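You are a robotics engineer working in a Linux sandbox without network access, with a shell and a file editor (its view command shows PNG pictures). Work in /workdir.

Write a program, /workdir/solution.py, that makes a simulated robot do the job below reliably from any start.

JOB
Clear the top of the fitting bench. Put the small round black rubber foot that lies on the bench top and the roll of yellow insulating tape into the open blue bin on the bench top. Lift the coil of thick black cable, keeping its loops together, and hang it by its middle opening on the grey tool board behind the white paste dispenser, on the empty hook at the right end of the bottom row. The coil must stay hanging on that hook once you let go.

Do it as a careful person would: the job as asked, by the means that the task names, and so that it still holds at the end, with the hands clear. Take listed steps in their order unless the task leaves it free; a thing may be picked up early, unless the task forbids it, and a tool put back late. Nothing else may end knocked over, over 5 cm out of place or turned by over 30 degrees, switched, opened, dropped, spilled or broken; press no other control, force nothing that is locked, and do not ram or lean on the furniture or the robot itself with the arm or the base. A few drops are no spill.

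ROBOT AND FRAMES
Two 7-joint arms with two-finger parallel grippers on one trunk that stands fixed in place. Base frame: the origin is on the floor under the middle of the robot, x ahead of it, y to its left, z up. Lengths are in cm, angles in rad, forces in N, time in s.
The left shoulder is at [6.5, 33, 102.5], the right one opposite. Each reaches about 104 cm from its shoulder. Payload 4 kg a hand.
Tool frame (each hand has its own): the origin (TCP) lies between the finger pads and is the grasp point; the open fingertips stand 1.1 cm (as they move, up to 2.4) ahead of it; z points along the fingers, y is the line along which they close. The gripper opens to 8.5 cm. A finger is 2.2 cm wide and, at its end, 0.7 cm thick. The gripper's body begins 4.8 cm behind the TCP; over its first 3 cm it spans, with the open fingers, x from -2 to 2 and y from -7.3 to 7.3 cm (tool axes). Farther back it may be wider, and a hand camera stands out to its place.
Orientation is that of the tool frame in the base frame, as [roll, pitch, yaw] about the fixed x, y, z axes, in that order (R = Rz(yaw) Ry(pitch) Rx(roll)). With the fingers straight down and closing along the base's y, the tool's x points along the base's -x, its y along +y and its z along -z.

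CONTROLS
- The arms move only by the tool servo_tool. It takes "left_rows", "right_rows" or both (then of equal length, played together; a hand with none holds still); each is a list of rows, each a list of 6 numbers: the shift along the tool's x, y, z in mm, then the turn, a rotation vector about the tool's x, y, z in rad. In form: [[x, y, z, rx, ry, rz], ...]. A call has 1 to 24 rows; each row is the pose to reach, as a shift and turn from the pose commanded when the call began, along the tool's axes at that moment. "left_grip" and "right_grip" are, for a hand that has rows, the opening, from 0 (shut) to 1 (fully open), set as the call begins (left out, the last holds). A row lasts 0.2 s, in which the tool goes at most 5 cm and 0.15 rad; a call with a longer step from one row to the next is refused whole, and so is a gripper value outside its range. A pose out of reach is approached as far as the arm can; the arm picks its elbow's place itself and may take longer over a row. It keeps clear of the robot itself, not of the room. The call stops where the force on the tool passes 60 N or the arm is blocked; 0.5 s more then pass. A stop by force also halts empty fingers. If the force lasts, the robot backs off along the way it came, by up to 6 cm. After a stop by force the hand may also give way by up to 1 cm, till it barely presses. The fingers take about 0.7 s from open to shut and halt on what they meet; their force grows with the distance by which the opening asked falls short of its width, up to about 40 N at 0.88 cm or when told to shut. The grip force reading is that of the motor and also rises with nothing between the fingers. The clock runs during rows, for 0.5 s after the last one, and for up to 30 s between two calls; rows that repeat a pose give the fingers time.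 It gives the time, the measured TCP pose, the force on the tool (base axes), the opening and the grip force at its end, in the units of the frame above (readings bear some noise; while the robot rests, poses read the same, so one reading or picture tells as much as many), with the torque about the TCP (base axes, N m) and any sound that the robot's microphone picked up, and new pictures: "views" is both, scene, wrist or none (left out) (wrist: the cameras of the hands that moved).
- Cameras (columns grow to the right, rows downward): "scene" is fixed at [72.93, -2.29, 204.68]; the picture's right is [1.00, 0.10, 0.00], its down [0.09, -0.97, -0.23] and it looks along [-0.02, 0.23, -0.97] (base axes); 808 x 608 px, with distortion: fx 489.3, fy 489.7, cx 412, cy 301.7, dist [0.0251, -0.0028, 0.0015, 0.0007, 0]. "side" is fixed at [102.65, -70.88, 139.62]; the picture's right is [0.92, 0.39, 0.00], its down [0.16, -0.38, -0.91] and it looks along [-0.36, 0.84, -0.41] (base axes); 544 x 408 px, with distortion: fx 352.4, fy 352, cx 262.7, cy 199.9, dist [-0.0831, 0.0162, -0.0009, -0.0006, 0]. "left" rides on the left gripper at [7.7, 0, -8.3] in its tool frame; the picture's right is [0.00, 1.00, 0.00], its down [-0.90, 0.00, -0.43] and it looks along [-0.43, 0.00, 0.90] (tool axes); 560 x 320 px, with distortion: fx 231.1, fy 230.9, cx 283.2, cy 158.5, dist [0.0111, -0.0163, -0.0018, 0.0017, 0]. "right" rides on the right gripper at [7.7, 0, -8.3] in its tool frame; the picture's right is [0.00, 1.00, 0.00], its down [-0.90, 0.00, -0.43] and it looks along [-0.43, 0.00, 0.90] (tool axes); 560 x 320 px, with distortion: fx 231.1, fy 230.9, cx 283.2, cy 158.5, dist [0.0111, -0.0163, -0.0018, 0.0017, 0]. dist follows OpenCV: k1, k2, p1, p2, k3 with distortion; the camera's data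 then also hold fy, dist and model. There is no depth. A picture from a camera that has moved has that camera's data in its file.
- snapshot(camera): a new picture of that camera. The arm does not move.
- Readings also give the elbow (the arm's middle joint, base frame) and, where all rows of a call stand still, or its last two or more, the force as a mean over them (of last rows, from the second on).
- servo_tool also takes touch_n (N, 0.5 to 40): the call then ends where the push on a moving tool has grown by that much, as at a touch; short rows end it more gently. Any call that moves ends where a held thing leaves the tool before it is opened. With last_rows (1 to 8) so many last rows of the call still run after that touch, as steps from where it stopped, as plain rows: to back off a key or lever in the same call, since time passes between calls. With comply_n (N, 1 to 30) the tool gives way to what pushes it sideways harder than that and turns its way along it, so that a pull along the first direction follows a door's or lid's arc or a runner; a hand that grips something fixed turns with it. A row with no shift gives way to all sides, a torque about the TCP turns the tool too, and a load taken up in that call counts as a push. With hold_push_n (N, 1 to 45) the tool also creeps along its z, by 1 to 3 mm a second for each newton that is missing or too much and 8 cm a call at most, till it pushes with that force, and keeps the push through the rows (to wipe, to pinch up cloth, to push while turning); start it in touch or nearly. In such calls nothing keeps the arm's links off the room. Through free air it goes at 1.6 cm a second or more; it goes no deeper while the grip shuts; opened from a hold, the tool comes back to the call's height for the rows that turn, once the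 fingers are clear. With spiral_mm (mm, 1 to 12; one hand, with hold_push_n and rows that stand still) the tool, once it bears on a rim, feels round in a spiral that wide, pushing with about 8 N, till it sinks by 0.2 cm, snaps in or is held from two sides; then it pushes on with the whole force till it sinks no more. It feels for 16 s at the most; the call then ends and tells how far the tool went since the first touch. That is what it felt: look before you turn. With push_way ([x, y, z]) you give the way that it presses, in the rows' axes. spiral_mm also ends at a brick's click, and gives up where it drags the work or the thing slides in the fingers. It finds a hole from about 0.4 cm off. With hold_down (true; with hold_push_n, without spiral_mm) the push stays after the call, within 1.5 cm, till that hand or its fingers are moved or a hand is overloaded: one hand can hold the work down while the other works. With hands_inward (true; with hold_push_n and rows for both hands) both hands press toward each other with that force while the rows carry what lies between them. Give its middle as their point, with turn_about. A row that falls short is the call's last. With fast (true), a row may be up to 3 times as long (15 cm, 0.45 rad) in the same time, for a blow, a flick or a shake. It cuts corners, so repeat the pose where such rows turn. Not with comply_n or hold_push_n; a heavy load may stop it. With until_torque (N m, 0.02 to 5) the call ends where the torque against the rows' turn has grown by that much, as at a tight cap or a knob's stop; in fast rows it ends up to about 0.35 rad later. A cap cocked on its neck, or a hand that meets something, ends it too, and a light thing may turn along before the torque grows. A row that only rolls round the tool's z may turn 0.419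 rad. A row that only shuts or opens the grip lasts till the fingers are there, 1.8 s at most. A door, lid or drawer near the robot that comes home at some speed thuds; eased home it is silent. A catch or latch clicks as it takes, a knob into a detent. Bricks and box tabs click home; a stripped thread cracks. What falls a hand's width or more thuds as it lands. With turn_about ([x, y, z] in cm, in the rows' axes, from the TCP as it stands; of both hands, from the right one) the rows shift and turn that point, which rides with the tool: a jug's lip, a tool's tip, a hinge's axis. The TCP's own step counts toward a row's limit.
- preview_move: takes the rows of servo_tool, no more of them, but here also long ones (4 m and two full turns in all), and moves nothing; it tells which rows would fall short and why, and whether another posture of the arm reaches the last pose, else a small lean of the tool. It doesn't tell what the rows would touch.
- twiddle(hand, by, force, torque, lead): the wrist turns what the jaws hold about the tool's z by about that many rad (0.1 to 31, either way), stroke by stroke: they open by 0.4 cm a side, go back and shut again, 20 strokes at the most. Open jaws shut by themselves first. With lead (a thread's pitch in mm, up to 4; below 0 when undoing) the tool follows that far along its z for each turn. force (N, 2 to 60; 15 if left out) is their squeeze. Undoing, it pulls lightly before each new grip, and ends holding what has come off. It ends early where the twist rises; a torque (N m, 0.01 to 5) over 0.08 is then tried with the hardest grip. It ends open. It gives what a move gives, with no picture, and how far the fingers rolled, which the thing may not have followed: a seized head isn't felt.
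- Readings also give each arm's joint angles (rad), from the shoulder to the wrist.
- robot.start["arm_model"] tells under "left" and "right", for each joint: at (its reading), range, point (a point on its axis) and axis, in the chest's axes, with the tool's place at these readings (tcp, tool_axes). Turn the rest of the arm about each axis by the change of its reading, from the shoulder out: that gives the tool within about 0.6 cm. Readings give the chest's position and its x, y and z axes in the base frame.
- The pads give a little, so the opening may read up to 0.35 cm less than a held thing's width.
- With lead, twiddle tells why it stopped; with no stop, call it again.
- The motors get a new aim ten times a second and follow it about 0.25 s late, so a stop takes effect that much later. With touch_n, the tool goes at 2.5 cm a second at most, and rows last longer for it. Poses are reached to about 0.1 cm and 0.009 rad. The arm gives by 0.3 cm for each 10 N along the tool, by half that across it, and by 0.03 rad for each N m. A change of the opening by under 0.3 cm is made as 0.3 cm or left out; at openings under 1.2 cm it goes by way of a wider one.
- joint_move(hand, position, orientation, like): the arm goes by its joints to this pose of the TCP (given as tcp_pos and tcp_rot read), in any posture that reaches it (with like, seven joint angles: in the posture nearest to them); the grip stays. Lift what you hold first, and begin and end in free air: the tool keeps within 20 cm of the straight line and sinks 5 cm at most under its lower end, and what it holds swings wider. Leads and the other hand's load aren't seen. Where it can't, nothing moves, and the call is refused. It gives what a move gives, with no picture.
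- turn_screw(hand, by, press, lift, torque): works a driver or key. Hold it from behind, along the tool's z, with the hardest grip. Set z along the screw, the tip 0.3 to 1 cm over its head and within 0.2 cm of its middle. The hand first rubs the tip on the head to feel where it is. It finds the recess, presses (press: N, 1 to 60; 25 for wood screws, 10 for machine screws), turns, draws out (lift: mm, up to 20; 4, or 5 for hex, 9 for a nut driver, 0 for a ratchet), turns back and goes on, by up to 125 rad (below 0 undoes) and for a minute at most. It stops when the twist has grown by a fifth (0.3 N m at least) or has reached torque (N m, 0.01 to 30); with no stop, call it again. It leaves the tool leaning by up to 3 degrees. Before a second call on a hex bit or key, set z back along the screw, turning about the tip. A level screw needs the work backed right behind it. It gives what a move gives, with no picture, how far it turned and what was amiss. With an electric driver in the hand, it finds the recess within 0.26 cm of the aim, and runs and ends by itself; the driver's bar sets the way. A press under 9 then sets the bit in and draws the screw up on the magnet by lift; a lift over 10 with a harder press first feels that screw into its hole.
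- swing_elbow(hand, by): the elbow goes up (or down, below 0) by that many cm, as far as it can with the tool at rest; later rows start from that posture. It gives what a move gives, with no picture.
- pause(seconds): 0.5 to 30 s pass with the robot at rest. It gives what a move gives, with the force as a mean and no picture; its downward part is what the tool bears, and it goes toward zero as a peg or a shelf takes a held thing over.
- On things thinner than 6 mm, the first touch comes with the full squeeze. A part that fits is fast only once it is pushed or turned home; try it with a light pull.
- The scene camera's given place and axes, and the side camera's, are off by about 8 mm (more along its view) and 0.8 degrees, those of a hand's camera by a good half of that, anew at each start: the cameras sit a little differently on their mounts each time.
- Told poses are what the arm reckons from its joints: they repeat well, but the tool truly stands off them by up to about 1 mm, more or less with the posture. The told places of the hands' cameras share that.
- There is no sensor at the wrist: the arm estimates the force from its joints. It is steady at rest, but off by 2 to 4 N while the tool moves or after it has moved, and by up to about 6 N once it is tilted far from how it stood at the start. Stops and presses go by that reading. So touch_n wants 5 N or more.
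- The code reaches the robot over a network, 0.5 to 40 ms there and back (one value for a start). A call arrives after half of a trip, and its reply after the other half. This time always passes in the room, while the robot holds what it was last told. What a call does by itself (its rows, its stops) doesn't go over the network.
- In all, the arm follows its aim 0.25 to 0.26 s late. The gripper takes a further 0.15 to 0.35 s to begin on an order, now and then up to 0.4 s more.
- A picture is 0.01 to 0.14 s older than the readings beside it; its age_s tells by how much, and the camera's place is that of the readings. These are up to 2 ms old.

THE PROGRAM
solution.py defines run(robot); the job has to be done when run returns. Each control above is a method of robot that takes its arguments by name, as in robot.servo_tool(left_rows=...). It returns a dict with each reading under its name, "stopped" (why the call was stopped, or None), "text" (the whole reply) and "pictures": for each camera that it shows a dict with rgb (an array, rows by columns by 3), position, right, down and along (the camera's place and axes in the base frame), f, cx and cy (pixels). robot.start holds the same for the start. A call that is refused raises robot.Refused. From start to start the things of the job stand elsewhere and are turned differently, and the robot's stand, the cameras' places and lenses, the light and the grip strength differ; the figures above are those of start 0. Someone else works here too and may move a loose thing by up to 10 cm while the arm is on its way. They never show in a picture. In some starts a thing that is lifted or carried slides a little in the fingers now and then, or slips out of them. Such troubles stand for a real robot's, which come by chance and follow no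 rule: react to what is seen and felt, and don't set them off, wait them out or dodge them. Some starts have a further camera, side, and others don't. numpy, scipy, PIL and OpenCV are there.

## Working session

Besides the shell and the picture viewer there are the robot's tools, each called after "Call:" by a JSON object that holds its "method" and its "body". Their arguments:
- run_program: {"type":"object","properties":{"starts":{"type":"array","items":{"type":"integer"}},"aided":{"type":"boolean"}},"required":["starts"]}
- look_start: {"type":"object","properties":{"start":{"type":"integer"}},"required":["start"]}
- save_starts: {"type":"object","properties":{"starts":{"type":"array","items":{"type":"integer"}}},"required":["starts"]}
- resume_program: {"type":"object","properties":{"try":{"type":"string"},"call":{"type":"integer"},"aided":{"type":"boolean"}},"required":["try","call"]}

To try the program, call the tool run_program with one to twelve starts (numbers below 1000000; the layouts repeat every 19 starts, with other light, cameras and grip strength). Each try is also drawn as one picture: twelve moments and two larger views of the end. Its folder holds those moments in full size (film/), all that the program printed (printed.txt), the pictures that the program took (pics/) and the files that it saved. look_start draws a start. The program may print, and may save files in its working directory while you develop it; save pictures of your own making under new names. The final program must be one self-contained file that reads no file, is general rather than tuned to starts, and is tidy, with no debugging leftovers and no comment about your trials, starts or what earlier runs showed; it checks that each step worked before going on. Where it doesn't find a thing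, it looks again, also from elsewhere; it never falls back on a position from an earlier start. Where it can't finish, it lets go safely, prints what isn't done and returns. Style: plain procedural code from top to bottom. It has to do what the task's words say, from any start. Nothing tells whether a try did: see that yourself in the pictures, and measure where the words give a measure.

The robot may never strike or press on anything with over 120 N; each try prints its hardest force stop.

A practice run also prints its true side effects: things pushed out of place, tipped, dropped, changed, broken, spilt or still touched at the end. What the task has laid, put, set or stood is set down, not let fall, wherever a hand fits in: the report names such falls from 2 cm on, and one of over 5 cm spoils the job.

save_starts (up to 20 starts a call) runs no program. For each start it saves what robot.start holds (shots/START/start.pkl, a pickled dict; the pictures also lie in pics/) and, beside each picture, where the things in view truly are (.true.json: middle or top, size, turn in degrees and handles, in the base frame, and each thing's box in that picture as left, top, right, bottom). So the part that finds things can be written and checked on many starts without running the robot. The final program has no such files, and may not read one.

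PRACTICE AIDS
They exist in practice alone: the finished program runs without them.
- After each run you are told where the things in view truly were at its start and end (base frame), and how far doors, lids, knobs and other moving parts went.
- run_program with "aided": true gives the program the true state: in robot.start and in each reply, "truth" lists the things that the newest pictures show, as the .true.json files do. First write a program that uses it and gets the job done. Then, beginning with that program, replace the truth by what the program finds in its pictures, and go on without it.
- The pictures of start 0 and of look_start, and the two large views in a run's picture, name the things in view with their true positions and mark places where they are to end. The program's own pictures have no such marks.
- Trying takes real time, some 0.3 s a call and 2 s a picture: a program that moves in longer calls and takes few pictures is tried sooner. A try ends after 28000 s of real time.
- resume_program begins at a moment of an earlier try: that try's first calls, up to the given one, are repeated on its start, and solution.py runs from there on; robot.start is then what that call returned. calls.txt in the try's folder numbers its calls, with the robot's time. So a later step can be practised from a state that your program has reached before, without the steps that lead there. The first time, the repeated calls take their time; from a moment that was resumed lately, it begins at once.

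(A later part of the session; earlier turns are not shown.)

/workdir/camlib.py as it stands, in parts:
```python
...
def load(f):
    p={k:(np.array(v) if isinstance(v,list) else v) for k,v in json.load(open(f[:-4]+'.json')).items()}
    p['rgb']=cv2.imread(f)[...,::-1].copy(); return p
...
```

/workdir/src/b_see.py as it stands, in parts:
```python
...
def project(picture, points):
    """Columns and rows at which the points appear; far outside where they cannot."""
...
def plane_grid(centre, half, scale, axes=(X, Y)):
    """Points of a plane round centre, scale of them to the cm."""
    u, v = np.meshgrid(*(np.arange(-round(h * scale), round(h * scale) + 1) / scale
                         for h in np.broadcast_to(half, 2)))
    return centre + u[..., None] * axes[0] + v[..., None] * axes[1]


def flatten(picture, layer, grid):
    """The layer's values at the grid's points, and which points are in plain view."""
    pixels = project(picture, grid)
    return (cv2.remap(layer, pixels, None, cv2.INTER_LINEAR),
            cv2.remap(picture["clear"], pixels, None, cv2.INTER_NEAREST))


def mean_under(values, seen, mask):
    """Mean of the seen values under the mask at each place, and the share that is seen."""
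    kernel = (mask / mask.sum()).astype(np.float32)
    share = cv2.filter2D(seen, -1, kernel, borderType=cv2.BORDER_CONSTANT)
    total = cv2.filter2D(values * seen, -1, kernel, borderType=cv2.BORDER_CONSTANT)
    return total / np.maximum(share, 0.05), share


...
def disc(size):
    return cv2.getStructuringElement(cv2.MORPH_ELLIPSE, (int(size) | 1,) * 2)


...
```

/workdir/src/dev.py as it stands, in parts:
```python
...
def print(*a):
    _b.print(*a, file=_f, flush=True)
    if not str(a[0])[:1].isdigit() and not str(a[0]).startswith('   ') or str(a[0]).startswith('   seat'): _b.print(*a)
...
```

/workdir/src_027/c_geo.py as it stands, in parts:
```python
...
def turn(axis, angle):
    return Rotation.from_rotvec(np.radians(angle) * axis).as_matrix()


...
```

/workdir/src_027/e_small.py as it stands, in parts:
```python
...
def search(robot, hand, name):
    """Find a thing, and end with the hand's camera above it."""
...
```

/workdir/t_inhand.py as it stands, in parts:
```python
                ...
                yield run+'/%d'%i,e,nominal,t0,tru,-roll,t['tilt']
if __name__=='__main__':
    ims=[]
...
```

Call:
{"method": "run_program", "body": {"starts": [27], "aided": true}}

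```text
start 27: the program ran to its end; ended at 224 s after 109 calls; force stops 0; side effects: none; picture: runs/031_start27/film.png
truly, at the start (base frame, cm): rubber foot middle [65.4, 7.4, 78.8], turned -113.0 degrees; parts bin middle [88.6, -2.0, 82.8], turned 45.0 degrees; insulating tape middle [54.0, 23.3, 78.9], turned 126.0 degrees; tied cable coil middle [43.0, 43.9, 81.2], turned 107.0 degrees; bottom right middle tool board hook top [91.1, 77.8, 117.7], turned -45.0 degrees; paste dispenser lever middle [50.1, 64.3, 116.5], turned to -0.0 degrees (shut 0.0, open 70.0); paste dispenser ram middle [45.6, 66.8, 100.0], slid to -0.0 (shut 0.0, open 6.0)
truly, at the end (base frame, cm): rubber foot middle [65.4, 7.4, 78.8], turned -113.0 degrees; parts bin middle [88.6, -2.0, 82.8], turned 45.0 degrees; insulating tape middle [54.0, 23.3, 78.9], turned 126.0 degrees; tied cable coil middle [43.0, 43.6, 81.2], turned 107.0 degrees; bottom right middle tool board hook top [91.1, 77.8, 117.7], turned -45.0 degrees; driver cord middle [74.6, 34.9, 78.6]; electric screwdriver middle [72.1, 15.6, 79.7], turned -45.0 degrees; paste dispenser ram middle [45.6, 66.8, 100.0], slid to -0.0 (shut 0.0, open 6.0); screwdriver bit middle [78.3, 9.4, 79.7], turned to 0.0 degrees (shut 0.0, open 360.0); paste dispenser lever middle [50.1, 64.3, 116.5], turned to -0.0 degrees (shut 0.0, open 70.0)
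truly, parts that move: paste dispenser lever turns from 0 (shut) to 70 (open) degrees: -0 at the start, -0 to -0 on the way, -0 at the end; paste dispenser ram slides from 0 (shut) to 60 (open) mm: -0 at the start, -0 to -0 on the way, -0 at the end; screwdriver bit turns from 0 (shut) to 360 (open) degrees: 0 at the start, 0 to 0 on the way, 0 at the end; driver controller torque dial turns from 0 (shut) to 240 (open) degrees: 0 at the start, 0 to 0 on the way, 0 at the end
G lean 0 short None w0 3.4 ['w 3.40 gf 21 tilt 0 dz 0.0 Fz -5 M 0.20', 'w 3.40 gf 20 tilt 0 dz 0.0 Fz -3 M 0.19']
G lean 0 short 0.6 w0 3.4 ['w 3.56 gf 20 tilt 3 dz 3.3 Fz -10 M 1.05', 'w 3.56 gf 20 tilt 3 dz 3.3 Fz -10 M 1.07']
G lean 0 short 0.4 w0 3.4 ['w 3.76 gf 20 tilt 6 dz 2.5 Fz -10 M 1.01', 'w 3.76 gf 20 tilt 6 dz 2.6 Fz -10 M 1.00']
G lean -6 short None w0 3.76 ['w 3.40 gf 21 tilt 9 dz 1.9 Fz -9 M 0.96', 'w 3.40 gf 20 tilt 9 dz 1.9 Fz -7 M 0.66']
G lean -6 short 0.6 w0 3.72 ['w 3.40 gf 8 tilt 9 dz 1.9 Fz -7 M 0.31', 'w 3.40 gf 8 tilt 9 dz 1.9 Fz -6 M 0.37']
G lean 8 short None w0 3.84 ['w 3.88 gf 21 tilt 2 dz 4.3 Fz -9 M 1.22', 'w 3.88 gf 21 tilt 2 dz 4.3 Fz -9 M 1.30']
G lean 8 short 0.6 w0 3.84 ['w 3.92 gf 18 tilt 1 dz 4.1 Fz -9 M 1.02', 'w 3.92 gf 17 tilt 1 dz 4.1 Fz -9 M 1.03']
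G lean 20 short None w0 4.52 ['w 4.92 gf 21 tilt 9 dz 1.9 Fz -9 M 1.04', 'w 4.92 gf 20 tilt 9 dz 1.9 Fz -9 M 1.01']
G lean 20 short 0.6 w0 4.52 ['w 4.84 gf 21 tilt 8 dz 1.7 Fz -10 M 0.98', 'w 4.84 gf 21 tilt 8 dz 1.7 Fz -10 M 0.99']
END coil [-0.4 61.2 81.2] 0
```

```bash
cd /workdir; sed -E 's/ q \[[^]]*\] Ez [0-9]+//; s/ +/ /g' runs/031_start27/trace.txt | grep -v -E "view_from|find" | cut -c1-150 | sed -n '3,40p'; python - <<'E'
import pickle
for n in range(20):
    s = pickle.load(open(f'/workdir/shots/{n}/start.pkl','rb')); print(n, s['left_grip_force'], end='; ')
E
grep -o "left_grip_force[^,]*" -r runs/029_start20/pics/*.json | head -2; ls runs/029_start20/pics | head -5
```

```text
3 8 park/swing l [-10. 47.3 122. ] z [ 0. 0.17 -0.99] F [ 1.9 -0.3 0.8] w 8.52 
4 18 park/swing r [ 55. 24.3 118. ] z [-0. 0.5 -0.87] F [ 0.2 0.9 -2.4] w 8.52 
8 24 run/swing l [ 7.6 56.9 91. ] z [ 0. -0. -1.] F [ 1.8 -0.1 1.4] w 8.52 
9 25 run/move l [ 7.7 56.9 88.1] z [ 0. -0. -1.] F [0. 0. 2.1] w 6.64 
11 26 run/move l [ 7.8 56.7 85.2] z [-0. 0. -1.] F [0.6 0.9 2.3] w 5.64 
12 29 run/drive l [ 7.9 56.7 80.2] z [ 0. -0. -1.] F [1.3 1.3 2.3] w 5.64 
13 31 run/set_opening l [ 7.9 56.7 80.3] z [ 0. -0. -1.] F [ 3.9 -1.9 4.9] w 3.4 
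14 33 run/drive l [ 8. 56.7 84.5] z [-0. 0. -1.] F [ 2. -1.7 -4.9] w 3.4 
G lean 0 short None w0 3.4 ['w 3.40 gf 21 tilt 0 dz 0.0 Fz -5 M 0.20', 'w 3.40 gf 20 tilt 0 dz 0.0 Fz -3 M 0.19']
18 41 run/set_opening l [ 7.9 56.7 84.4] z [-0. 0. -1.] F [1. 0.2 2.5] w 6.2 
19 42 run/move l [ 7.9 56.8 86.3] z [ 0. -0. -1.] F [0.8 0. 0.4] w 6.16 
21 44 run/move l [ 7.8 56.7 85.2] z [-0. 0. -1.] F [2.8 0.8 1.8] w 5.56 
22 46 run/drive l [ 7.9 56.7 80.3] z [-0.01 0. -1. ] F [ 0.1 -1.5 3.1] w 5.56 
23 48 run/set_opening l [ 7.9 56.7 80.3] z [ 0. -0. -1.] F [ 0.4 -0.6 1.3] w 3.4 
24 50 run/set_opening l [ 7.9 56.7 80.3] z [ 0. -0. -1.] F [ 0.6 -1.2 1.2] w 4.4 
25 52 run/set_opening l [ 7.9 56.8 80.3] z [ 0. -0. -1.] F [ 0.5 -0.5 1.1] w 3.4 
26 54 run/drive l [ 8. 56.8 84.3] z [-0. 0. -1.] F [ 1.6 -0.8 -10. ] w 3.56 
 true coil [-1.3 61.4 84.5] tilt 3 yaw 107.0
G lean 0 short 0.6 w0 3.4 ['w 3.56 gf 20 tilt 3 dz 3.3 Fz -10 M 1.05', 'w 3.56 gf 20 tilt 3 dz 3.3 Fz -10 M 1.07']
29 62 run/drive l [ 8. 56.7 80.5] z [-0.03 0.01 -1. ] F [ 4.2 0.4 -3.6] w 3.48 
 true coil [-1.2 61.4 81.2] tilt 0 yaw 107.0
30 64 run/set_opening l [ 8. 56.6 80.5] z [-0.04 0.02 -1. ] F [ 0.7 -0.7 0.1] w 6.2 
31 66 run/move l [ 7.6 56.9 86.1] z [ 0.04 -0.02 -1. ] F [-0. 0.8 0.3] w 6.2 
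33 67 run/move l [ 7.9 56.6 85.3] z [-0. 0. -1.] F [0.4 0.9 3.2] w 5.6 
34 70 run/drive l [ 7.9 56.6 80.2] z [-0. -0. -1.] F [-0.1 -0.7 1.2] w 5.6 
35 72 run/set_opening l [ 7.9 56.6 80.3] z [ 0. -0. -1.] F [ 0.6 -0.6 3.7] w 3.4 
36 74 run/set_opening l [ 7.9 56.5 80.2] z [ 0. -0. -1.] F [-0.4 -0.3 -0.5] w 4.36 
37 76 run/set_opening l [ 7.9 56.6 80.3] z [-0. -0. -1.] F [ 0.6 -1. 3.4] w 3.4 
38 78 run/drive l [ 8. 56.5 84.3] z [ 0.01 0. -1. ] F [ 0. -0.1 -10. ] w 3.76 
 true coil [-1.2 61.4 83.8] tilt 7 yaw 107.0
G lean 0 short 0.4 w0 3.4 ['w 3.76 gf 20 tilt 6 dz 2.5 Fz -10 M 1.01', 'w 3.76 gf 20 tilt 6 dz 2.6 Fz -10 M 1.00']
41 87 run/drive l [ 7.9 56.5 80.6] z [-0.02 0.01 -1. ] F [2.8 0.6 3.9] w 3.44 
 true coil [-1.2 61.3 81.2] tilt 0 yaw 107.0
42 90 run/set_opening l [ 8.1 56.3 80.8] z [-0.05 0.02 -1. ] F [ 2.2 -0.1 2.3] w 6.16 
43 92 run/move l [ 7.8 56.7 85.8] z [ 0.01 0. -1. ] F [ 0.3 -0.4 -0.2] w 6.16 
45 93 run/move l [ 7.3 56.7 85.5] z [ 0.09 -0.05 -0.99] F [1.1 0.2 2. ] w 5.28 
46 96 run/drive l [ 7.8 56.4 80.6] z [ 0.09 -0.05 -0.99] F [0.3 0.9 2.7] w 5.28 
47 98 run/set_opening l [ 7.9 56.4 80.6] z [ 0.08 -0.05 -1. ] F [2.1 0.3 1.6] w 3.76 
0 0.2; 1 0.0; 2 0.1; 3 0.1; 4 0.1; 5 0.0; 6 0.0; 7 0.0; 8 0.0; 9 0.0; 10 0.1; 11 0.0; 12 0.0; 13 0.0; 14 0.1; 15 0.0; 16 0.0; 17 0.1; 18 0.1; 19 0.0; 000_left.json
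000_left.png
000_right.json
000_right.png
000_scene.json
```

```bash
cd /workdir; grep -h "hook \[" runs/029_*/trace.txt runs/027_*/trace.txt; grep -h -o -i "grip_force[^,]*" -r runs/0[01]*/printed.txt | sort | uniq -c | sort -rn | head -5; python - <<'E'
import pickle, numpy as np, cv2
L = pickle.load(open('runs/029_start21/log.pkl', 'rb'))
ids = [i for i, l in enumerate(L) if l['who'].startswith('sight')]
print(ids)
L2 = pickle.load(open('runs/029_start20/log.pkl', 'rb'))
ids2 = [i for i, l in enumerate(L2) if l['who'].startswith('sight')]
im = [L[i]['pic']['rgb'][..., ::-1] for i in ids[:3]]; im2 = [L2[i]['pic']['rgb'][..., ::-1] for i in ids2[:3]]
cv2.imwrite('v/a.png', np.hstack([np.vstack(im), np.vstack(im2)]))
E
```

```text
   hook [  8.3 123.2 117.9] err [-0.   1.1 -0.4]
   hook [ 10.4 122.7 138.7] err [ 0.5  0.8 20.4]
   hook [  9.4 122.8 118.7] err [0.  0.8 0.4]
   hook [ 10.7 122.3 118.5] err [0.2 0.4 0.2]
   hook [  8.2 123.5 119.1] err [-0.2  1.4  0.8]
   hook [  7.6 123.3 118.8] err [0.3 1.2 0.5]
   hook [  8.3 122.4 118.8] err [-0.6  0.4  0.5]
   hook [ 12.9 122.3 118.5] err [-0.4  0.2  0.2]
   hook [ 18.6 122.2 118.9] err [0.3 0.  0.6]
   hook [ 16.5 123.  119. ] err [-0.1  1.3  0.7]
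   hook [  9.8 124.2 118.8] err [-0.1  2.3  0.5]
   hook [ 12.5 123.4 118.5] err [0.2 1.2 0.2]
      4 grip_force: 0.1
      2 grip_force: 0.0
      1 grip_force: 32.1
      1 grip_force: 31.2
      1 grip_force']
[28, 29, 30]
```

View /workdir/v/a.png

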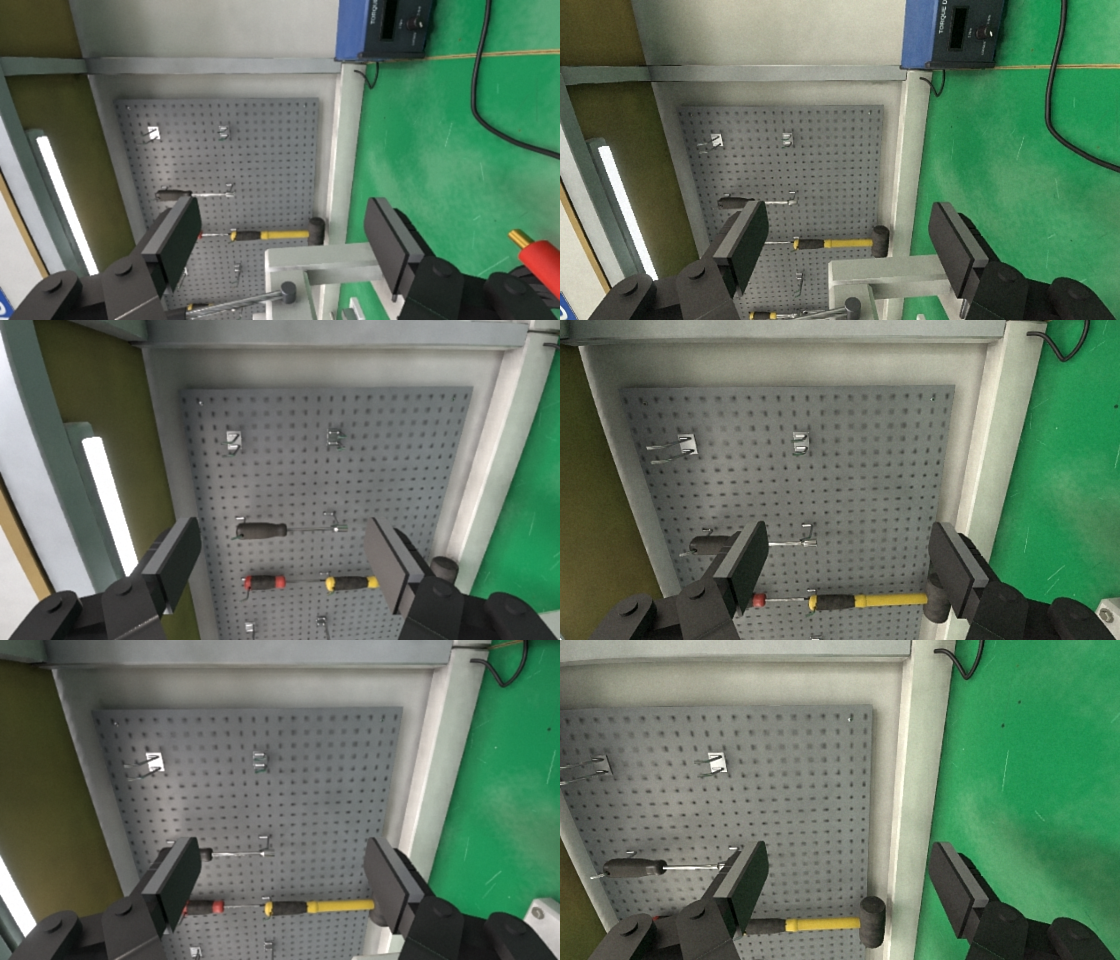

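```bash
cd /workdir; cat > t_hook.py <<'E'
import pickle, glob, sys, re, numpy as np, cv2
src = ''.join(open(f'src/{n}.py').read() for n in ('a_head', 'c_geo', 'b_see')); exec(src)
def views():
    try: return pickle.load(open('v/hookviews.pkl', 'rb'))
    except Exception: pass
    out = []
    for r in sorted(glob.glob('runs/0[2-9]*/log.pkl')):
        n = int(re.search(r'start(\d+)', r).group(1)) % 19
        ht = {6: 4.4, 16: 4.4, 7: 14.4, 12: 14.4, 0: 19.4, 14: 19.4}.get(n, 9.4)
        for l in pickle.load(open(r, 'rb')):
            if l['who'].startswith(('sight', 'survey')):
                out.append((r[5:-8], l['pic'], l['axes'].T @ turn(Z, -45) @ [ht, 122.0, 118.3]))
    pickle.dump(out, open('v/hookviews.pkl', 'wb')); return out
if __name__ == '__main__':
    V = views(); print(len(V)); tiles = []
    for r, p, h in V:
        g = plane_grid(h, 7, 6, (X, Z)); t = cv2.remap(p['rgb'], project(p, g), None, cv2.INTER_LINEAR)[::-1, :, ::-1].copy()
        cv2.putText(t, r.replace('_start', '/'), (0, 9), 0, .35, (0, 255, 255)); tiles.append(t)
    while len(tiles) % 12: tiles.append(tiles[0] * 0)
    cv2.imwrite('v/a.png', np.vstack([np.hstack(tiles[i:i + 12]) for i in range(0, len(tiles), 12)]))
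E
rm -f v/hookviews.pkl; python t_hook.py
```

```text
63
```

View /workdir/v/a.png

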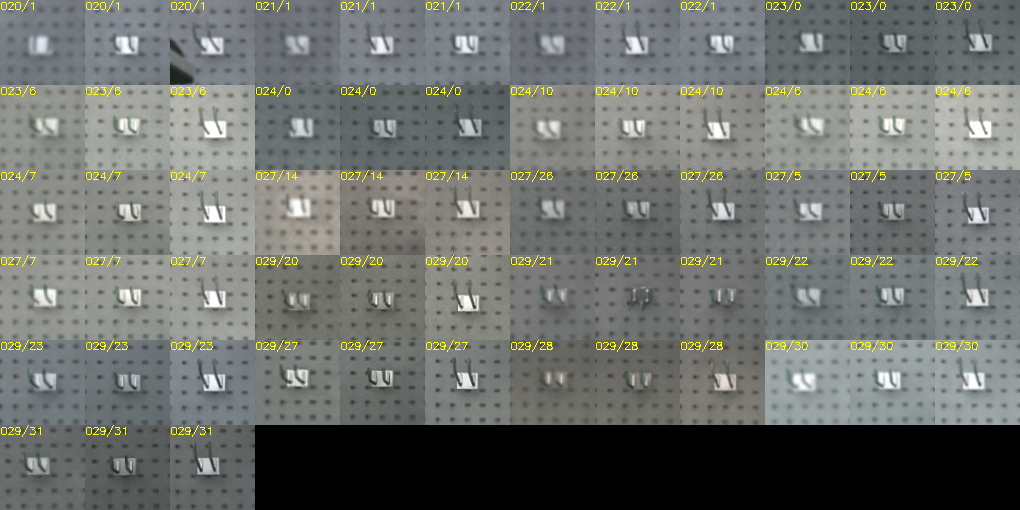

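```bash
cd /workdir; cat > t_hook2.py <<'E'
from t_hook import *
def scores(picture, centre, half, mode):
    scale = 5
    grid = plane_grid(centre, np.add(half, 6), scale, (X, Z))
    grey, seen = flatten(picture, cv2.cvtColor(picture["rgb"], cv2.COLOR_RGB2GRAY), grid)
    u, _, v = np.abs(np.moveaxis(plane_grid(np.zeros(3), 6, scale, (X, Z)), -1, 0))
    off = np.maximum(u - 1.8, v - 1.4)
    if mode == 0:
        shine = grey / np.maximum(cv2.medianBlur(grey, 8 * scale + 1), 20).astype(np.float32)
        bright = np.clip((shine - 1.1) / 0.25, 0, 1)
    else:
        filled = cv2.morphologyEx(cv2.GaussianBlur(grey, (0, 0), .7), cv2.MORPH_CLOSE, disc(1.4 * scale))
        shine = filled / np.maximum(cv2.medianBlur(filled, 8 * scale + 1), 20).astype(np.float32)
        bright = np.clip((shine - 1.04) / (0.16 if mode == 1 else .1), 0, 1)
    plate, plate_seen = mean_under(bright, seen, off < 0)
    band, band_seen = mean_under(bright, seen, (off > 0.2 + .3 * (mode > 0)) & (off < 2.5))
    score = np.where((plate_seen > 0.9) & (band_seen > 0.9), plate - 2 * band, 0)
    dents = cv2.morphologyEx(grey, cv2.MORPH_BLACKHAT, disc(2 * scale)) / np.maximum(grey, 20)
    holes = np.clip(dents / 0.15 - 0.5, 0, 1).astype(np.float32)
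    sides = [mean_under(holes, seen, np.roll(off < 0, int(4.2 * scale) * sign, axis))[0] for axis in (0, 1) for sign in (1, -1)]
    hs = np.sort(sides, axis=0)[1]
    raw = score.copy(); score[hs < 0.02] = 0
    inner = np.s_[6 * scale:-6 * scale]
    return grid[inner, inner], score[inner, inner], hs[inner, inner], raw[inner, inner]
for r, p, h in views():
    out = ''
    for mode in (0, 1, 2):
        g, s, hs, raw = scores(p, np.array([15, h[1] + 1, 113]), (35, 30), mode)
        d = np.linalg.norm((g - h)[..., ::2], axis=2); du = np.linalg.norm((g - h - 20 * Z)[..., ::2], axis=2)
        k = np.unravel_index(np.argmax(np.where(d < 3, raw, -1)), s.shape)
        f = np.where((d > 4) & (du > 4) & (g[..., 0] > h[0] - 8), s, 0); kf = np.unravel_index(np.argmax(f), s.shape)
        out += ' | %.2f fp %.2f %s' % (s[k], f[kf], '(%d,%d)' % tuple((g[kf] - h)[::2]) if f[kf] > .3 else '')
    if s[k] < .85 or f[kf] > .3 or hs[k] < .04: print(r, 'dist %.0f dz %.0f' % (h[1] - p['position'][1], p['position'][2] - h[2]), out, 'holes %.3f' % hs[k])
E
python t_hook2.py
```

```text
020_start1 dist 42 dz -19  | 0.14 fp 0.04  | 0.19 fp 0.14  | 0.19 fp 0.24  holes 0.108
021_start1 dist 67 dz -12  | 0.89 fp 0.21  | 0.99 fp 0.29  | 1.00 fp 0.34 (-2,24) holes 0.061
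021_start1 dist 44 dz -5  | 0.85 fp 0.05  | 0.99 fp 0.27  | 1.00 fp 0.43 (11,23) holes 0.089
022_start1 dist 67 dz -12  | 0.91 fp 0.13  | 0.99 fp 0.22  | 1.00 fp 0.35 (21,-31) holes 0.056
022_start1 dist 43 dz -5  | 0.81 fp 0.16  | 0.98 fp 0.46 (11,23) | 0.99 fp 0.64 (11,23) holes 0.079
023_start0 dist 44 dz -4  | 0.79 fp 0.04  | 0.97 fp 0.20  | 0.97 fp 0.30 (12,24) holes 0.097
023_start6 dist 44 dz -4  | 0.60 fp 0.08  | 0.85 fp 0.23  | 0.87 fp 0.37 (11,15) holes 0.086
023_start6 dist 44 dz -19  | 0.82 fp 0.05  | 0.99 fp 0.25  | 1.00 fp 0.39 (11,14) holes 0.105
024_start10 dist 65 dz -12  | 0.75 fp 0.07  | 0.96 fp 0.31 (16,-35) | 0.97 fp 0.45 (16,-35) holes 0.071
024_start6 dist 44 dz -4  | 0.64 fp 0.05  | 0.88 fp 0.24  | 0.91 fp 0.38 (11,14) holes 0.084
024_start6 dist 44 dz -19  | 0.82 fp 0.04  | 0.99 fp 0.23  | 1.00 fp 0.37 (12,14) holes 0.102
024_start7 dist 66 dz -12  | 0.78 fp 0.16  | 1.00 fp 0.42 (18,-35) | 1.00 fp 0.59 (18,-35) holes 0.083
024_start7 dist 42 dz -4  | 0.73 fp 0.08  | 0.94 fp 0.25  | 0.95 fp 0.40 (12,-28) holes 0.094
024_start7 dist 42 dz -19  | 0.78 fp 0.04  | 0.98 fp 0.21  | 0.99 fp 0.34 (6,-33) holes 0.097
027_start14 dist 68 dz -12  | 0.82 fp 0.01  | 0.98 fp 0.26  | 0.97 fp 0.39 (17,-35) holes 0.098
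027_start14 dist 44 dz -4  | 0.81 fp 0.05  | 0.98 fp 0.26  | 0.98 fp 0.42 (13,-28) holes 0.106
027_start26 dist 67 dz -12  | 0.80 fp 0.20  | 0.99 fp 0.35 (18,-35) | 1.00 fp 0.46 (18,-35) holes 0.079
027_start26 dist 43 dz -4  | 0.70 fp 0.11  | 0.93 fp 0.35 (11,15) | 0.94 fp 0.46 (11,15) holes 0.107
027_start26 dist 44 dz -19  | 0.83 fp 0.14  | 0.99 fp 0.35 (7,-33) | 1.00 fp 0.49 (11,15) holes 0.105
027_start5 dist 65 dz -12  | 0.81 fp 0.15  | 1.00 fp 0.39 (17,-35) | 1.00 fp 0.52 (17,-35) holes 0.077
027_start5 dist 40 dz -4  | 0.71 fp 0.23  | 0.92 fp 0.54 (11,14) | 0.93 fp 0.56 (11,15) holes 0.099
027_start5 dist 41 dz -19  | 0.78 fp 0.18  | 0.99 fp 0.46 (11,14) | 0.99 fp 0.56 (11,14) holes 0.106
027_start7 dist 66 dz -12  | 0.79 fp 0.09  | 0.99 fp 0.28  | 1.00 fp 0.41 (18,-35) holes 0.075
027_start7 dist 42 dz -4  | 0.73 fp 0.07  | 0.94 fp 0.24  | 0.96 fp 0.38 (12,-28) holes 0.090
027_start7 dist 42 dz -19  | 0.78 fp 0.07  | 0.98 fp 0.27  | 0.99 fp 0.39 (7,-33) holes 0.094
029_start20 dist 66 dz -12  | 0.59 fp 0.24  | 0.86 fp 0.28  | 0.91 fp 0.31 (-2,24) holes 0.097
029_start20 dist 42 dz -5  | 0.55 fp 0.14  | 0.84 fp 0.37 (11,13) | 0.86 fp 0.48 (11,14) holes 0.076
029_start20 dist 42 dz -20  | 0.78 fp 0.20  | 0.98 fp 0.40 (6,-34) | 0.99 fp 0.52 (11,13) holes 0.123
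029_start21 dist 68 dz -12  | 0.39 fp 0.12  | 0.63 fp 0.35 (17,-35) | 0.69 fp 0.45 (17,-35) holes 0.069
029_start21 dist 46 dz 14  | 0.08 fp 0.13  | 0.10 fp 0.32 (12,16) | 0.13 fp 0.49 (12,16) holes 0.099
029_start21 dist 46 dz -1  | 0.28 fp 0.10  | 0.42 fp 0.27  | 0.49 fp 0.43 (12,14) holes 0.073
029_start22 dist 66 dz -12  | 0.76 fp 0.13  | 0.96 fp 0.40 (16,-35) | 0.98 fp 0.52 (16,-35) holes 0.075
029_start22 dist 41 dz -4  | 0.74 fp 0.11  | 0.95 fp 0.34 (11,15) | 0.96 fp 0.47 (11,15) holes 0.105
029_start22 dist 41 dz -19  | 0.81 fp 0.11  | 0.99 fp 0.38 (11,14) | 1.00 fp 0.56 (11,14) holes 0.116
029_start23 dist 67 dz -12  | 0.73 fp 0.08  | 0.95 fp 0.28  | 0.96 fp 0.39 (17,-35) holes 0.086
029_start23 dist 43 dz -4  | 0.68 fp 0.10  | 0.92 fp 0.32 (12,15) | 0.95 fp 0.45 (12,15) holes 0.079
029_start23 dist 43 dz -19  | 0.81 fp 0.21  | 1.00 fp 0.39 (5,-34) | 1.00 fp 0.42 (4,-34) holes 0.100
029_start27 dist 67 dz -12  | 0.79 fp 0.24  | 1.00 fp 0.50 (16,-34) | 1.00 fp 0.60 (16,-34) holes 0.095
029_start27 dist 43 dz -4  | 0.74 fp 0.04  | 0.98 fp 0.20  | 0.99 fp 0.32 (12,-28) holes 0.093
029_start28 dist 66 dz -12  | 0.46 fp 0.17  | 0.72 fp 0.43 (16,-35) | 0.78 fp 0.51 (16,-35) holes 0.073
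029_start28 dist 42 dz -3  | 0.44 fp 0.27  | 0.77 fp 0.60 (12,14) | 0.85 fp 0.67 (12,14) holes 0.081
029_start28 dist 42 dz -19  | 0.80 fp 0.30 (11,14) | 1.00 fp 0.68 (11,14) | 1.00 fp 0.73 (11,14) holes 0.082
029_start30 dist 67 dz -12  | 0.76 fp 0.11  | 0.97 fp 0.41 (16,-35) | 0.99 fp 0.57 (16,-35) holes 0.057
029_start30 dist 44 dz -4  | 0.76 fp 0.04  | 0.97 fp 0.21  | 0.98 fp 0.33 (10,22) holes 0.083
029_start30 dist 44 dz -20  | 0.79 fp 0.00  | 0.98 fp 0.16  | 0.99 fp 0.31 (10,21) holes 0.076
029_start31 dist 65 dz -12  | 0.77 fp 0.20  | 0.99 fp 0.41 (16,21) | 1.00 fp 0.43 (16,21) holes 0.083
029_start31 dist 42 dz -4  | 0.71 fp 0.14  | 0.94 fp 0.37 (11,16) | 0.95 fp 0.47 (11,16) holes 0.100
029_start31 dist 42 dz -19  | 0.81 fp 0.08  | 1.00 fp 0.29  | 1.00 fp 0.45 (10,16) holes 0.142
```

```bash
cd /workdir; for r in 029_start20 027_start14; do grep -E "hook_coil|seat_coil/move|coil_hangs/move|sight|survey" runs/$r/trace.txt | sed -E 's/ +/ /g; s/F \[[^]]*\] //; s/stopped.*//' | cut -c1-140; done; python - <<'E'
import pickle
s = pickle.load(open('/workdir/shots/0/start.pkl','rb'))
print([j['range'] for j in s['arm_model']['left']['joints']] if 'joints' in s['arm_model']['left'] else s['arm_model']['left'].keys())
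E
cat kin.py | head -50
```

```text
57 122 sight_hook/swing l [ 20. 64.6 106. ] z [ 0.08 0.99 -0.09] w 8.53 q [ 1.5 1.3 1.6 2.1 -0.5 0. 0.7] Ez 111 
59 125 sight_hook/move l [ 9.8 88.6 112.9] z [ 0.09 0.99 -0.09] w 8.53 q [ 0.8 0.9 1.4 2. -0.1 -0.5 0.8] Ez 128 
61 127 sight_hook/move l [ 9.6 88.6 97.7] z [ 0.09 0.99 -0.09] w 8.53 q [ 0.7 1.3 1.2 2. -0.3 -0.7 0.7] Ez 115 
63 130 sight_hook/move l [ 19.9 64.6 106.1] z [ 0.09 0.99 -0.09] w 8.53 q [ 1.5 1.3 1.6 2.1 -0.6 0. 0.8] Ez 112 
77 162 hook_coil/carry l [ 12.9 51.6 101.1] z [-0.13 0.48 -0.87] w 4.56 q [ 1.1 0.3 0.7 1.9 0.4 1. -0.1] Ez 143 
78 166 hook_coil/carry l [ 10.3 73.7 105.6] z [ 0. 0.77 -0.64] w 4.56 q [0.8 0.3 0.8 1.9 0.8 0.5 0.1] Ez 142 
79 169 hook_coil/carry l [ 7. 89.9 109.9] z [ 0.12 0.87 -0.47] w 4.56 q [ 0.4 0.5 0.9 1.8 2.3 -0. -1.1] Ez 139 
81 173 hook_coil/carry l [ 6.8 95.6 110.6] z [ 0.13 0.87 -0.47] w 4.56 q [ 0.2 0.5 0.8 1.6 2.4 -0.1 -1.2] Ez 138 
83 176 hook_coil/carry l [ 6.6 100.4 110. ] z [ 0.12 0.87 -0.47] w 4.56 q [ 0.1 0.6 0.7 1.5 2.4 -0.1 -1.2] Ez 136 
84 180 hook_coil/feel l [ 6.7 103.7 109.5] z [ 0.12 0.88 -0.47] w 4.53 q [ 0. 0.7 0.7 1.4 2.3 -0.2 -1.2] Ez 134 
85 181 hook_coil/carry l [ 6.6 103.5 109.6] z [ 0.12 0.88 -0.47] w 4.53 q [ 0. 0.7 0.7 1.4 2.3 -0.2 -1.2] Ez 134 
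86 186 hook_coil/feel l [ 6.7 103.6 106. ] z [ 0.12 0.88 -0.45] w 4.37 q [-0.1 0.7 0.5 1.4 2.3 -0. -1.1] Ez 134 
87 189 hook_coil/carry l [ 8.5 112.5 100.8] z [0.05 1. 0.04] w 4.15 q [-0.2 1.1 0.2 1.2 2.6 0.8 -1.3] Ez 121 
88 191 hook_coil/feel l [ 8.6 113.5 100.6] z [0.05 1. 0.03] w 3.91 q [-0.2 1.1 0.2 1.2 2.6 0.8 -1.3] Ez 121 
89 194 hook_coil/set_opening l [ 8.5 113.4 100.1] z [0.04 1. 0.04] w 5.36 q [-0.2 1.1 0.2 1.2 2.5 0.8 -1.3] Ez 120 
90 196 hook_coil/set_opening l [ 8.5 113.4 100.2] z [0.04 1. 0.04] w 7.56 q [-0.2 1.1 0.2 1.2 2.5 0.8 -1.3] Ez 120 
92 201 coil_hangs/move l [ 10.3 91.1 111.8] z [ 0.14 0.99 -0.08] w 8.53 q [-0. 0.5 0.1 1.9 2.5 0.9 -1.2] Ez 139 
94 204 seat_coil/move l [ 8. 110.3 120.8] z [ 0.14 0.99 -0. ] w 0.0 q [-0.3 0.7 0.2 1.3 2.6 0.4 -1.2] Ez 134 
98 215 coil_hangs/move l [ 10.2 91.2 111.9] z [ 0.14 0.99 -0.09] w 8.53 q [-0. 0.5 0.1 1.9 2.5 0.9 -1.2] Ez 139 
68 136 survey_hook/swing l [ 20. 63.5 106. ] z [ 0.09 0.99 -0.09] w 8.5 q [ 1.5 1.3 1.6 2.1 -0.3 0.1 0.5] Ez 111 
70 139 survey_hook/move l [ 19.8 87. 113.8] z [ 0.08 0.99 -0.09] w 8.5 q [ 0.9 1.1 1.5 1.7 -0.1 -0.1 0.6] Ez 122 
72 141 survey_hook/move l [19.8 87.1 98.7] z [ 0.08 0.99 -0.08] w 8.5 q [ 0.8 1.4 1.4 1.8 -0.3 -0.3 0.5] Ez 108 
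74 143 survey_hook/move l [ 19.9 63.5 106.1] z [ 0.09 0.99 -0.08] w 8.5 q [ 1.5 1.3 1.6 2.1 -0.3 0. 0.5] Ez 111 
88 178 hook_coil/carry l [ 23.3 50.6 101.2] z [-0.14 0.48 -0.87] w 4.45 q [1.2 0.6 0.9 1.5 0.1 1.2 0.1] Ez 138 
89 182 hook_coil/carry l [ 20.5 72.8 105.7] z [-0. 0.77 -0.64] w 4.45 q [0.9 0.6 1. 1.7 0.4 0.6 0.4] Ez 138 
90 184 hook_coil/carry l [ 17.4 88.9 111.1] z [ 0.12 0.87 -0.47] w 4.45 q [0.5 0.6 0.9 1.6 0.5 0.2 0.5] Ez 137 
92 188 hook_coil/carry l [ 17.8 95.4 111. ] z [ 0.13 0.88 -0.47] w 4.45 q [0.3 0.6 0.7 1.4 0.5 0.3 0.6] Ez 136 
94 192 hook_coil/carry l [ 17.7 100.9 110.5] z [ 0.13 0.89 -0.45] w 4.45 q [0.1 0.7 0.6 1.2 0.5 0.3 0.6] Ez 133 
95 196 hook_coil/feel l [ 17.8 104.3 109.8] z [ 0.12 0.89 -0.44] w 4.45 q [0. 0.8 0.5 1.1 0.4 0.3 0.7] Ez 132 
97 203 hook_coil/feel l [ 17.7 104.2 105.8] z [ 0.13 0.9 -0.42] w 4.45 q [0.1 0.9 0.6 1.2 0.5 0.2 0.6] Ez 130 
98 207 hook_coil/carry l [ 19.5 113.6 100.6] z [0.05 1. 0.06] w 4.37 q [ 0.2 1.7 1.7 0.9 -0.2 0. -0. ] Ez 97 
99 209 hook_coil/feel l [ 19.4 115. 100.4] z [0.05 1. 0.07] w 4.45 q [ 0.2 1.7 1.8 0.8 -0.2 0.1 -0. ] Ez 97 
100 212 hook_coil/set_opening l [ 19.5 114.9 100.2] z [0.05 1. 0.05] w 5.93 q [ 0.2 1.7 1.7 0.8 -0.2 0.1 0. ] Ez 98 
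101 214 hook_coil/set_opening l [ 19.5 114.9 100.2] z [0.05 1. 0.05] w 7.6 q [ 0.2 1.7 1.7 0.8 -0.2 0.1 0. ] Ez 98 
103 219 coil_hangs/move l [ 20.6 90.1 112.8] z [ 0.14 0.99 -0.08] w 8.5 q [ 0.8 1.1 1.5 1.7 0.2 -0.2 0.2] Ez 120 
105 222 seat_coil/move l [ 18.2 109.2 122. ] z [ 0.13 0.99 -0. ] w 0.0 q [ 0.2 1. 1.2 1.1 0.4 -0.1 0.3] Ez 123 
109 235 coil_hangs/move l [ 20.6 90.2 112.9] z [ 0.14 0.99 -0.09] w 8.5 q [ 0.8 1.1 1.5 1.7 0.2 -0.2 0.3] Ez 121 
dict_keys(['at', 'range', 'point', 'axis', 'slides', 'tcp', 'tool_axes'])
import pickle,numpy as np
from scipy.spatial.transform import Rotation as Rot
from scipy.optimize import least_squares
D=pickle.load(open('/workdir/shots/0/start.pkl','rb'))
M=D['arm_model']; CH=np.array([0,0,102.48])
N=np.array([1,1,0])/2**.5; T=np.array([1,-1,0])/2**.5; Z=np.array([0,0,1.])
def B(n,t,z): return n*N+t*T+z*Z
def nt(p): p=np.array(p); return np.round([p@N,p@T,p[2]],2)
def fk(hand,q,pts=False):
    m=M[hand]; R=np.eye(3); p=np.zeros(3); P=[]
    for i in range(7):
        a=np.array(m['axis'][i]); a=a/np.linalg.norm(a); c=np.array(m['point'][i])
        P.append(R@c+p+CH)
        Ri=Rot.from_rotvec(a*(q[i]-m['at'][i])).as_matrix()
        p=R@(c-Ri@c)+p; R=R@Ri
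    tcp=R@np.array(m['tcp'])+p+CH; Rt=R@np.array(m['tool_axes']).T
    return (tcp,Rt,P) if pts else (tcp,Rt)
def frame(z,x):
    z=np.array(z,float); z/=np.linalg.norm(z); x=np.array(x,float); x=x-z*(x@z); x/=np.linalg.norm(x)
    return np.column_stack([x,np.cross(z,x),z])
def ik(hand,p,R,q0,w=0.02):
    rg=np.array(M[hand]['range']); q0=np.array(q0,float)
    def f(q):
        a,b=fk(hand,q); return np.r_[a-p,30*Rot.from_matrix(R.T@b).as_rotvec(),w*(q-q0)]
    r=least_squares(f,np.clip(q0,rg[:,0]+1e-3,rg[:,1]-1e-3),bounds=(rg[:,0],rg[:,1]))
    return r.x,np.linalg.norm(r.fun[:6])
if __name__=='__main__':
    np.set_printoptions(precision=2,suppress=True)
    for h in ('left','right'):
        print(h,fk(h,np.zeros(7),True))
    # candidates
    for h,p,R,q0 in [
      ('left',B(60,0,115),frame(-Z,N),[0,0.3,0,1.3,0,1.5,0]),
      ('left',B(60,0,115),frame(-Z,N),[0,-0.3,0,1.3,0,1.5,0]),
      ('left',B(95,19,120),frame(N,Z),[0,0.7,0,1.3,0,0,0]),
      ('right',B(55,35,105),frame(-Z+.7*N,N),[0.6,0.5,0,1.,0,1.,0]),
      ('right',B(62,70,82),frame(-Z+.8*N+.3*T,N),[0.4,1.3,0,.3,0,1.,0]),
      ]:
        q,e=ik(h,p,R,q0); print(h,q,e,[nt(x) for x in fk(h,q,True)[2][3:6:2]])
```

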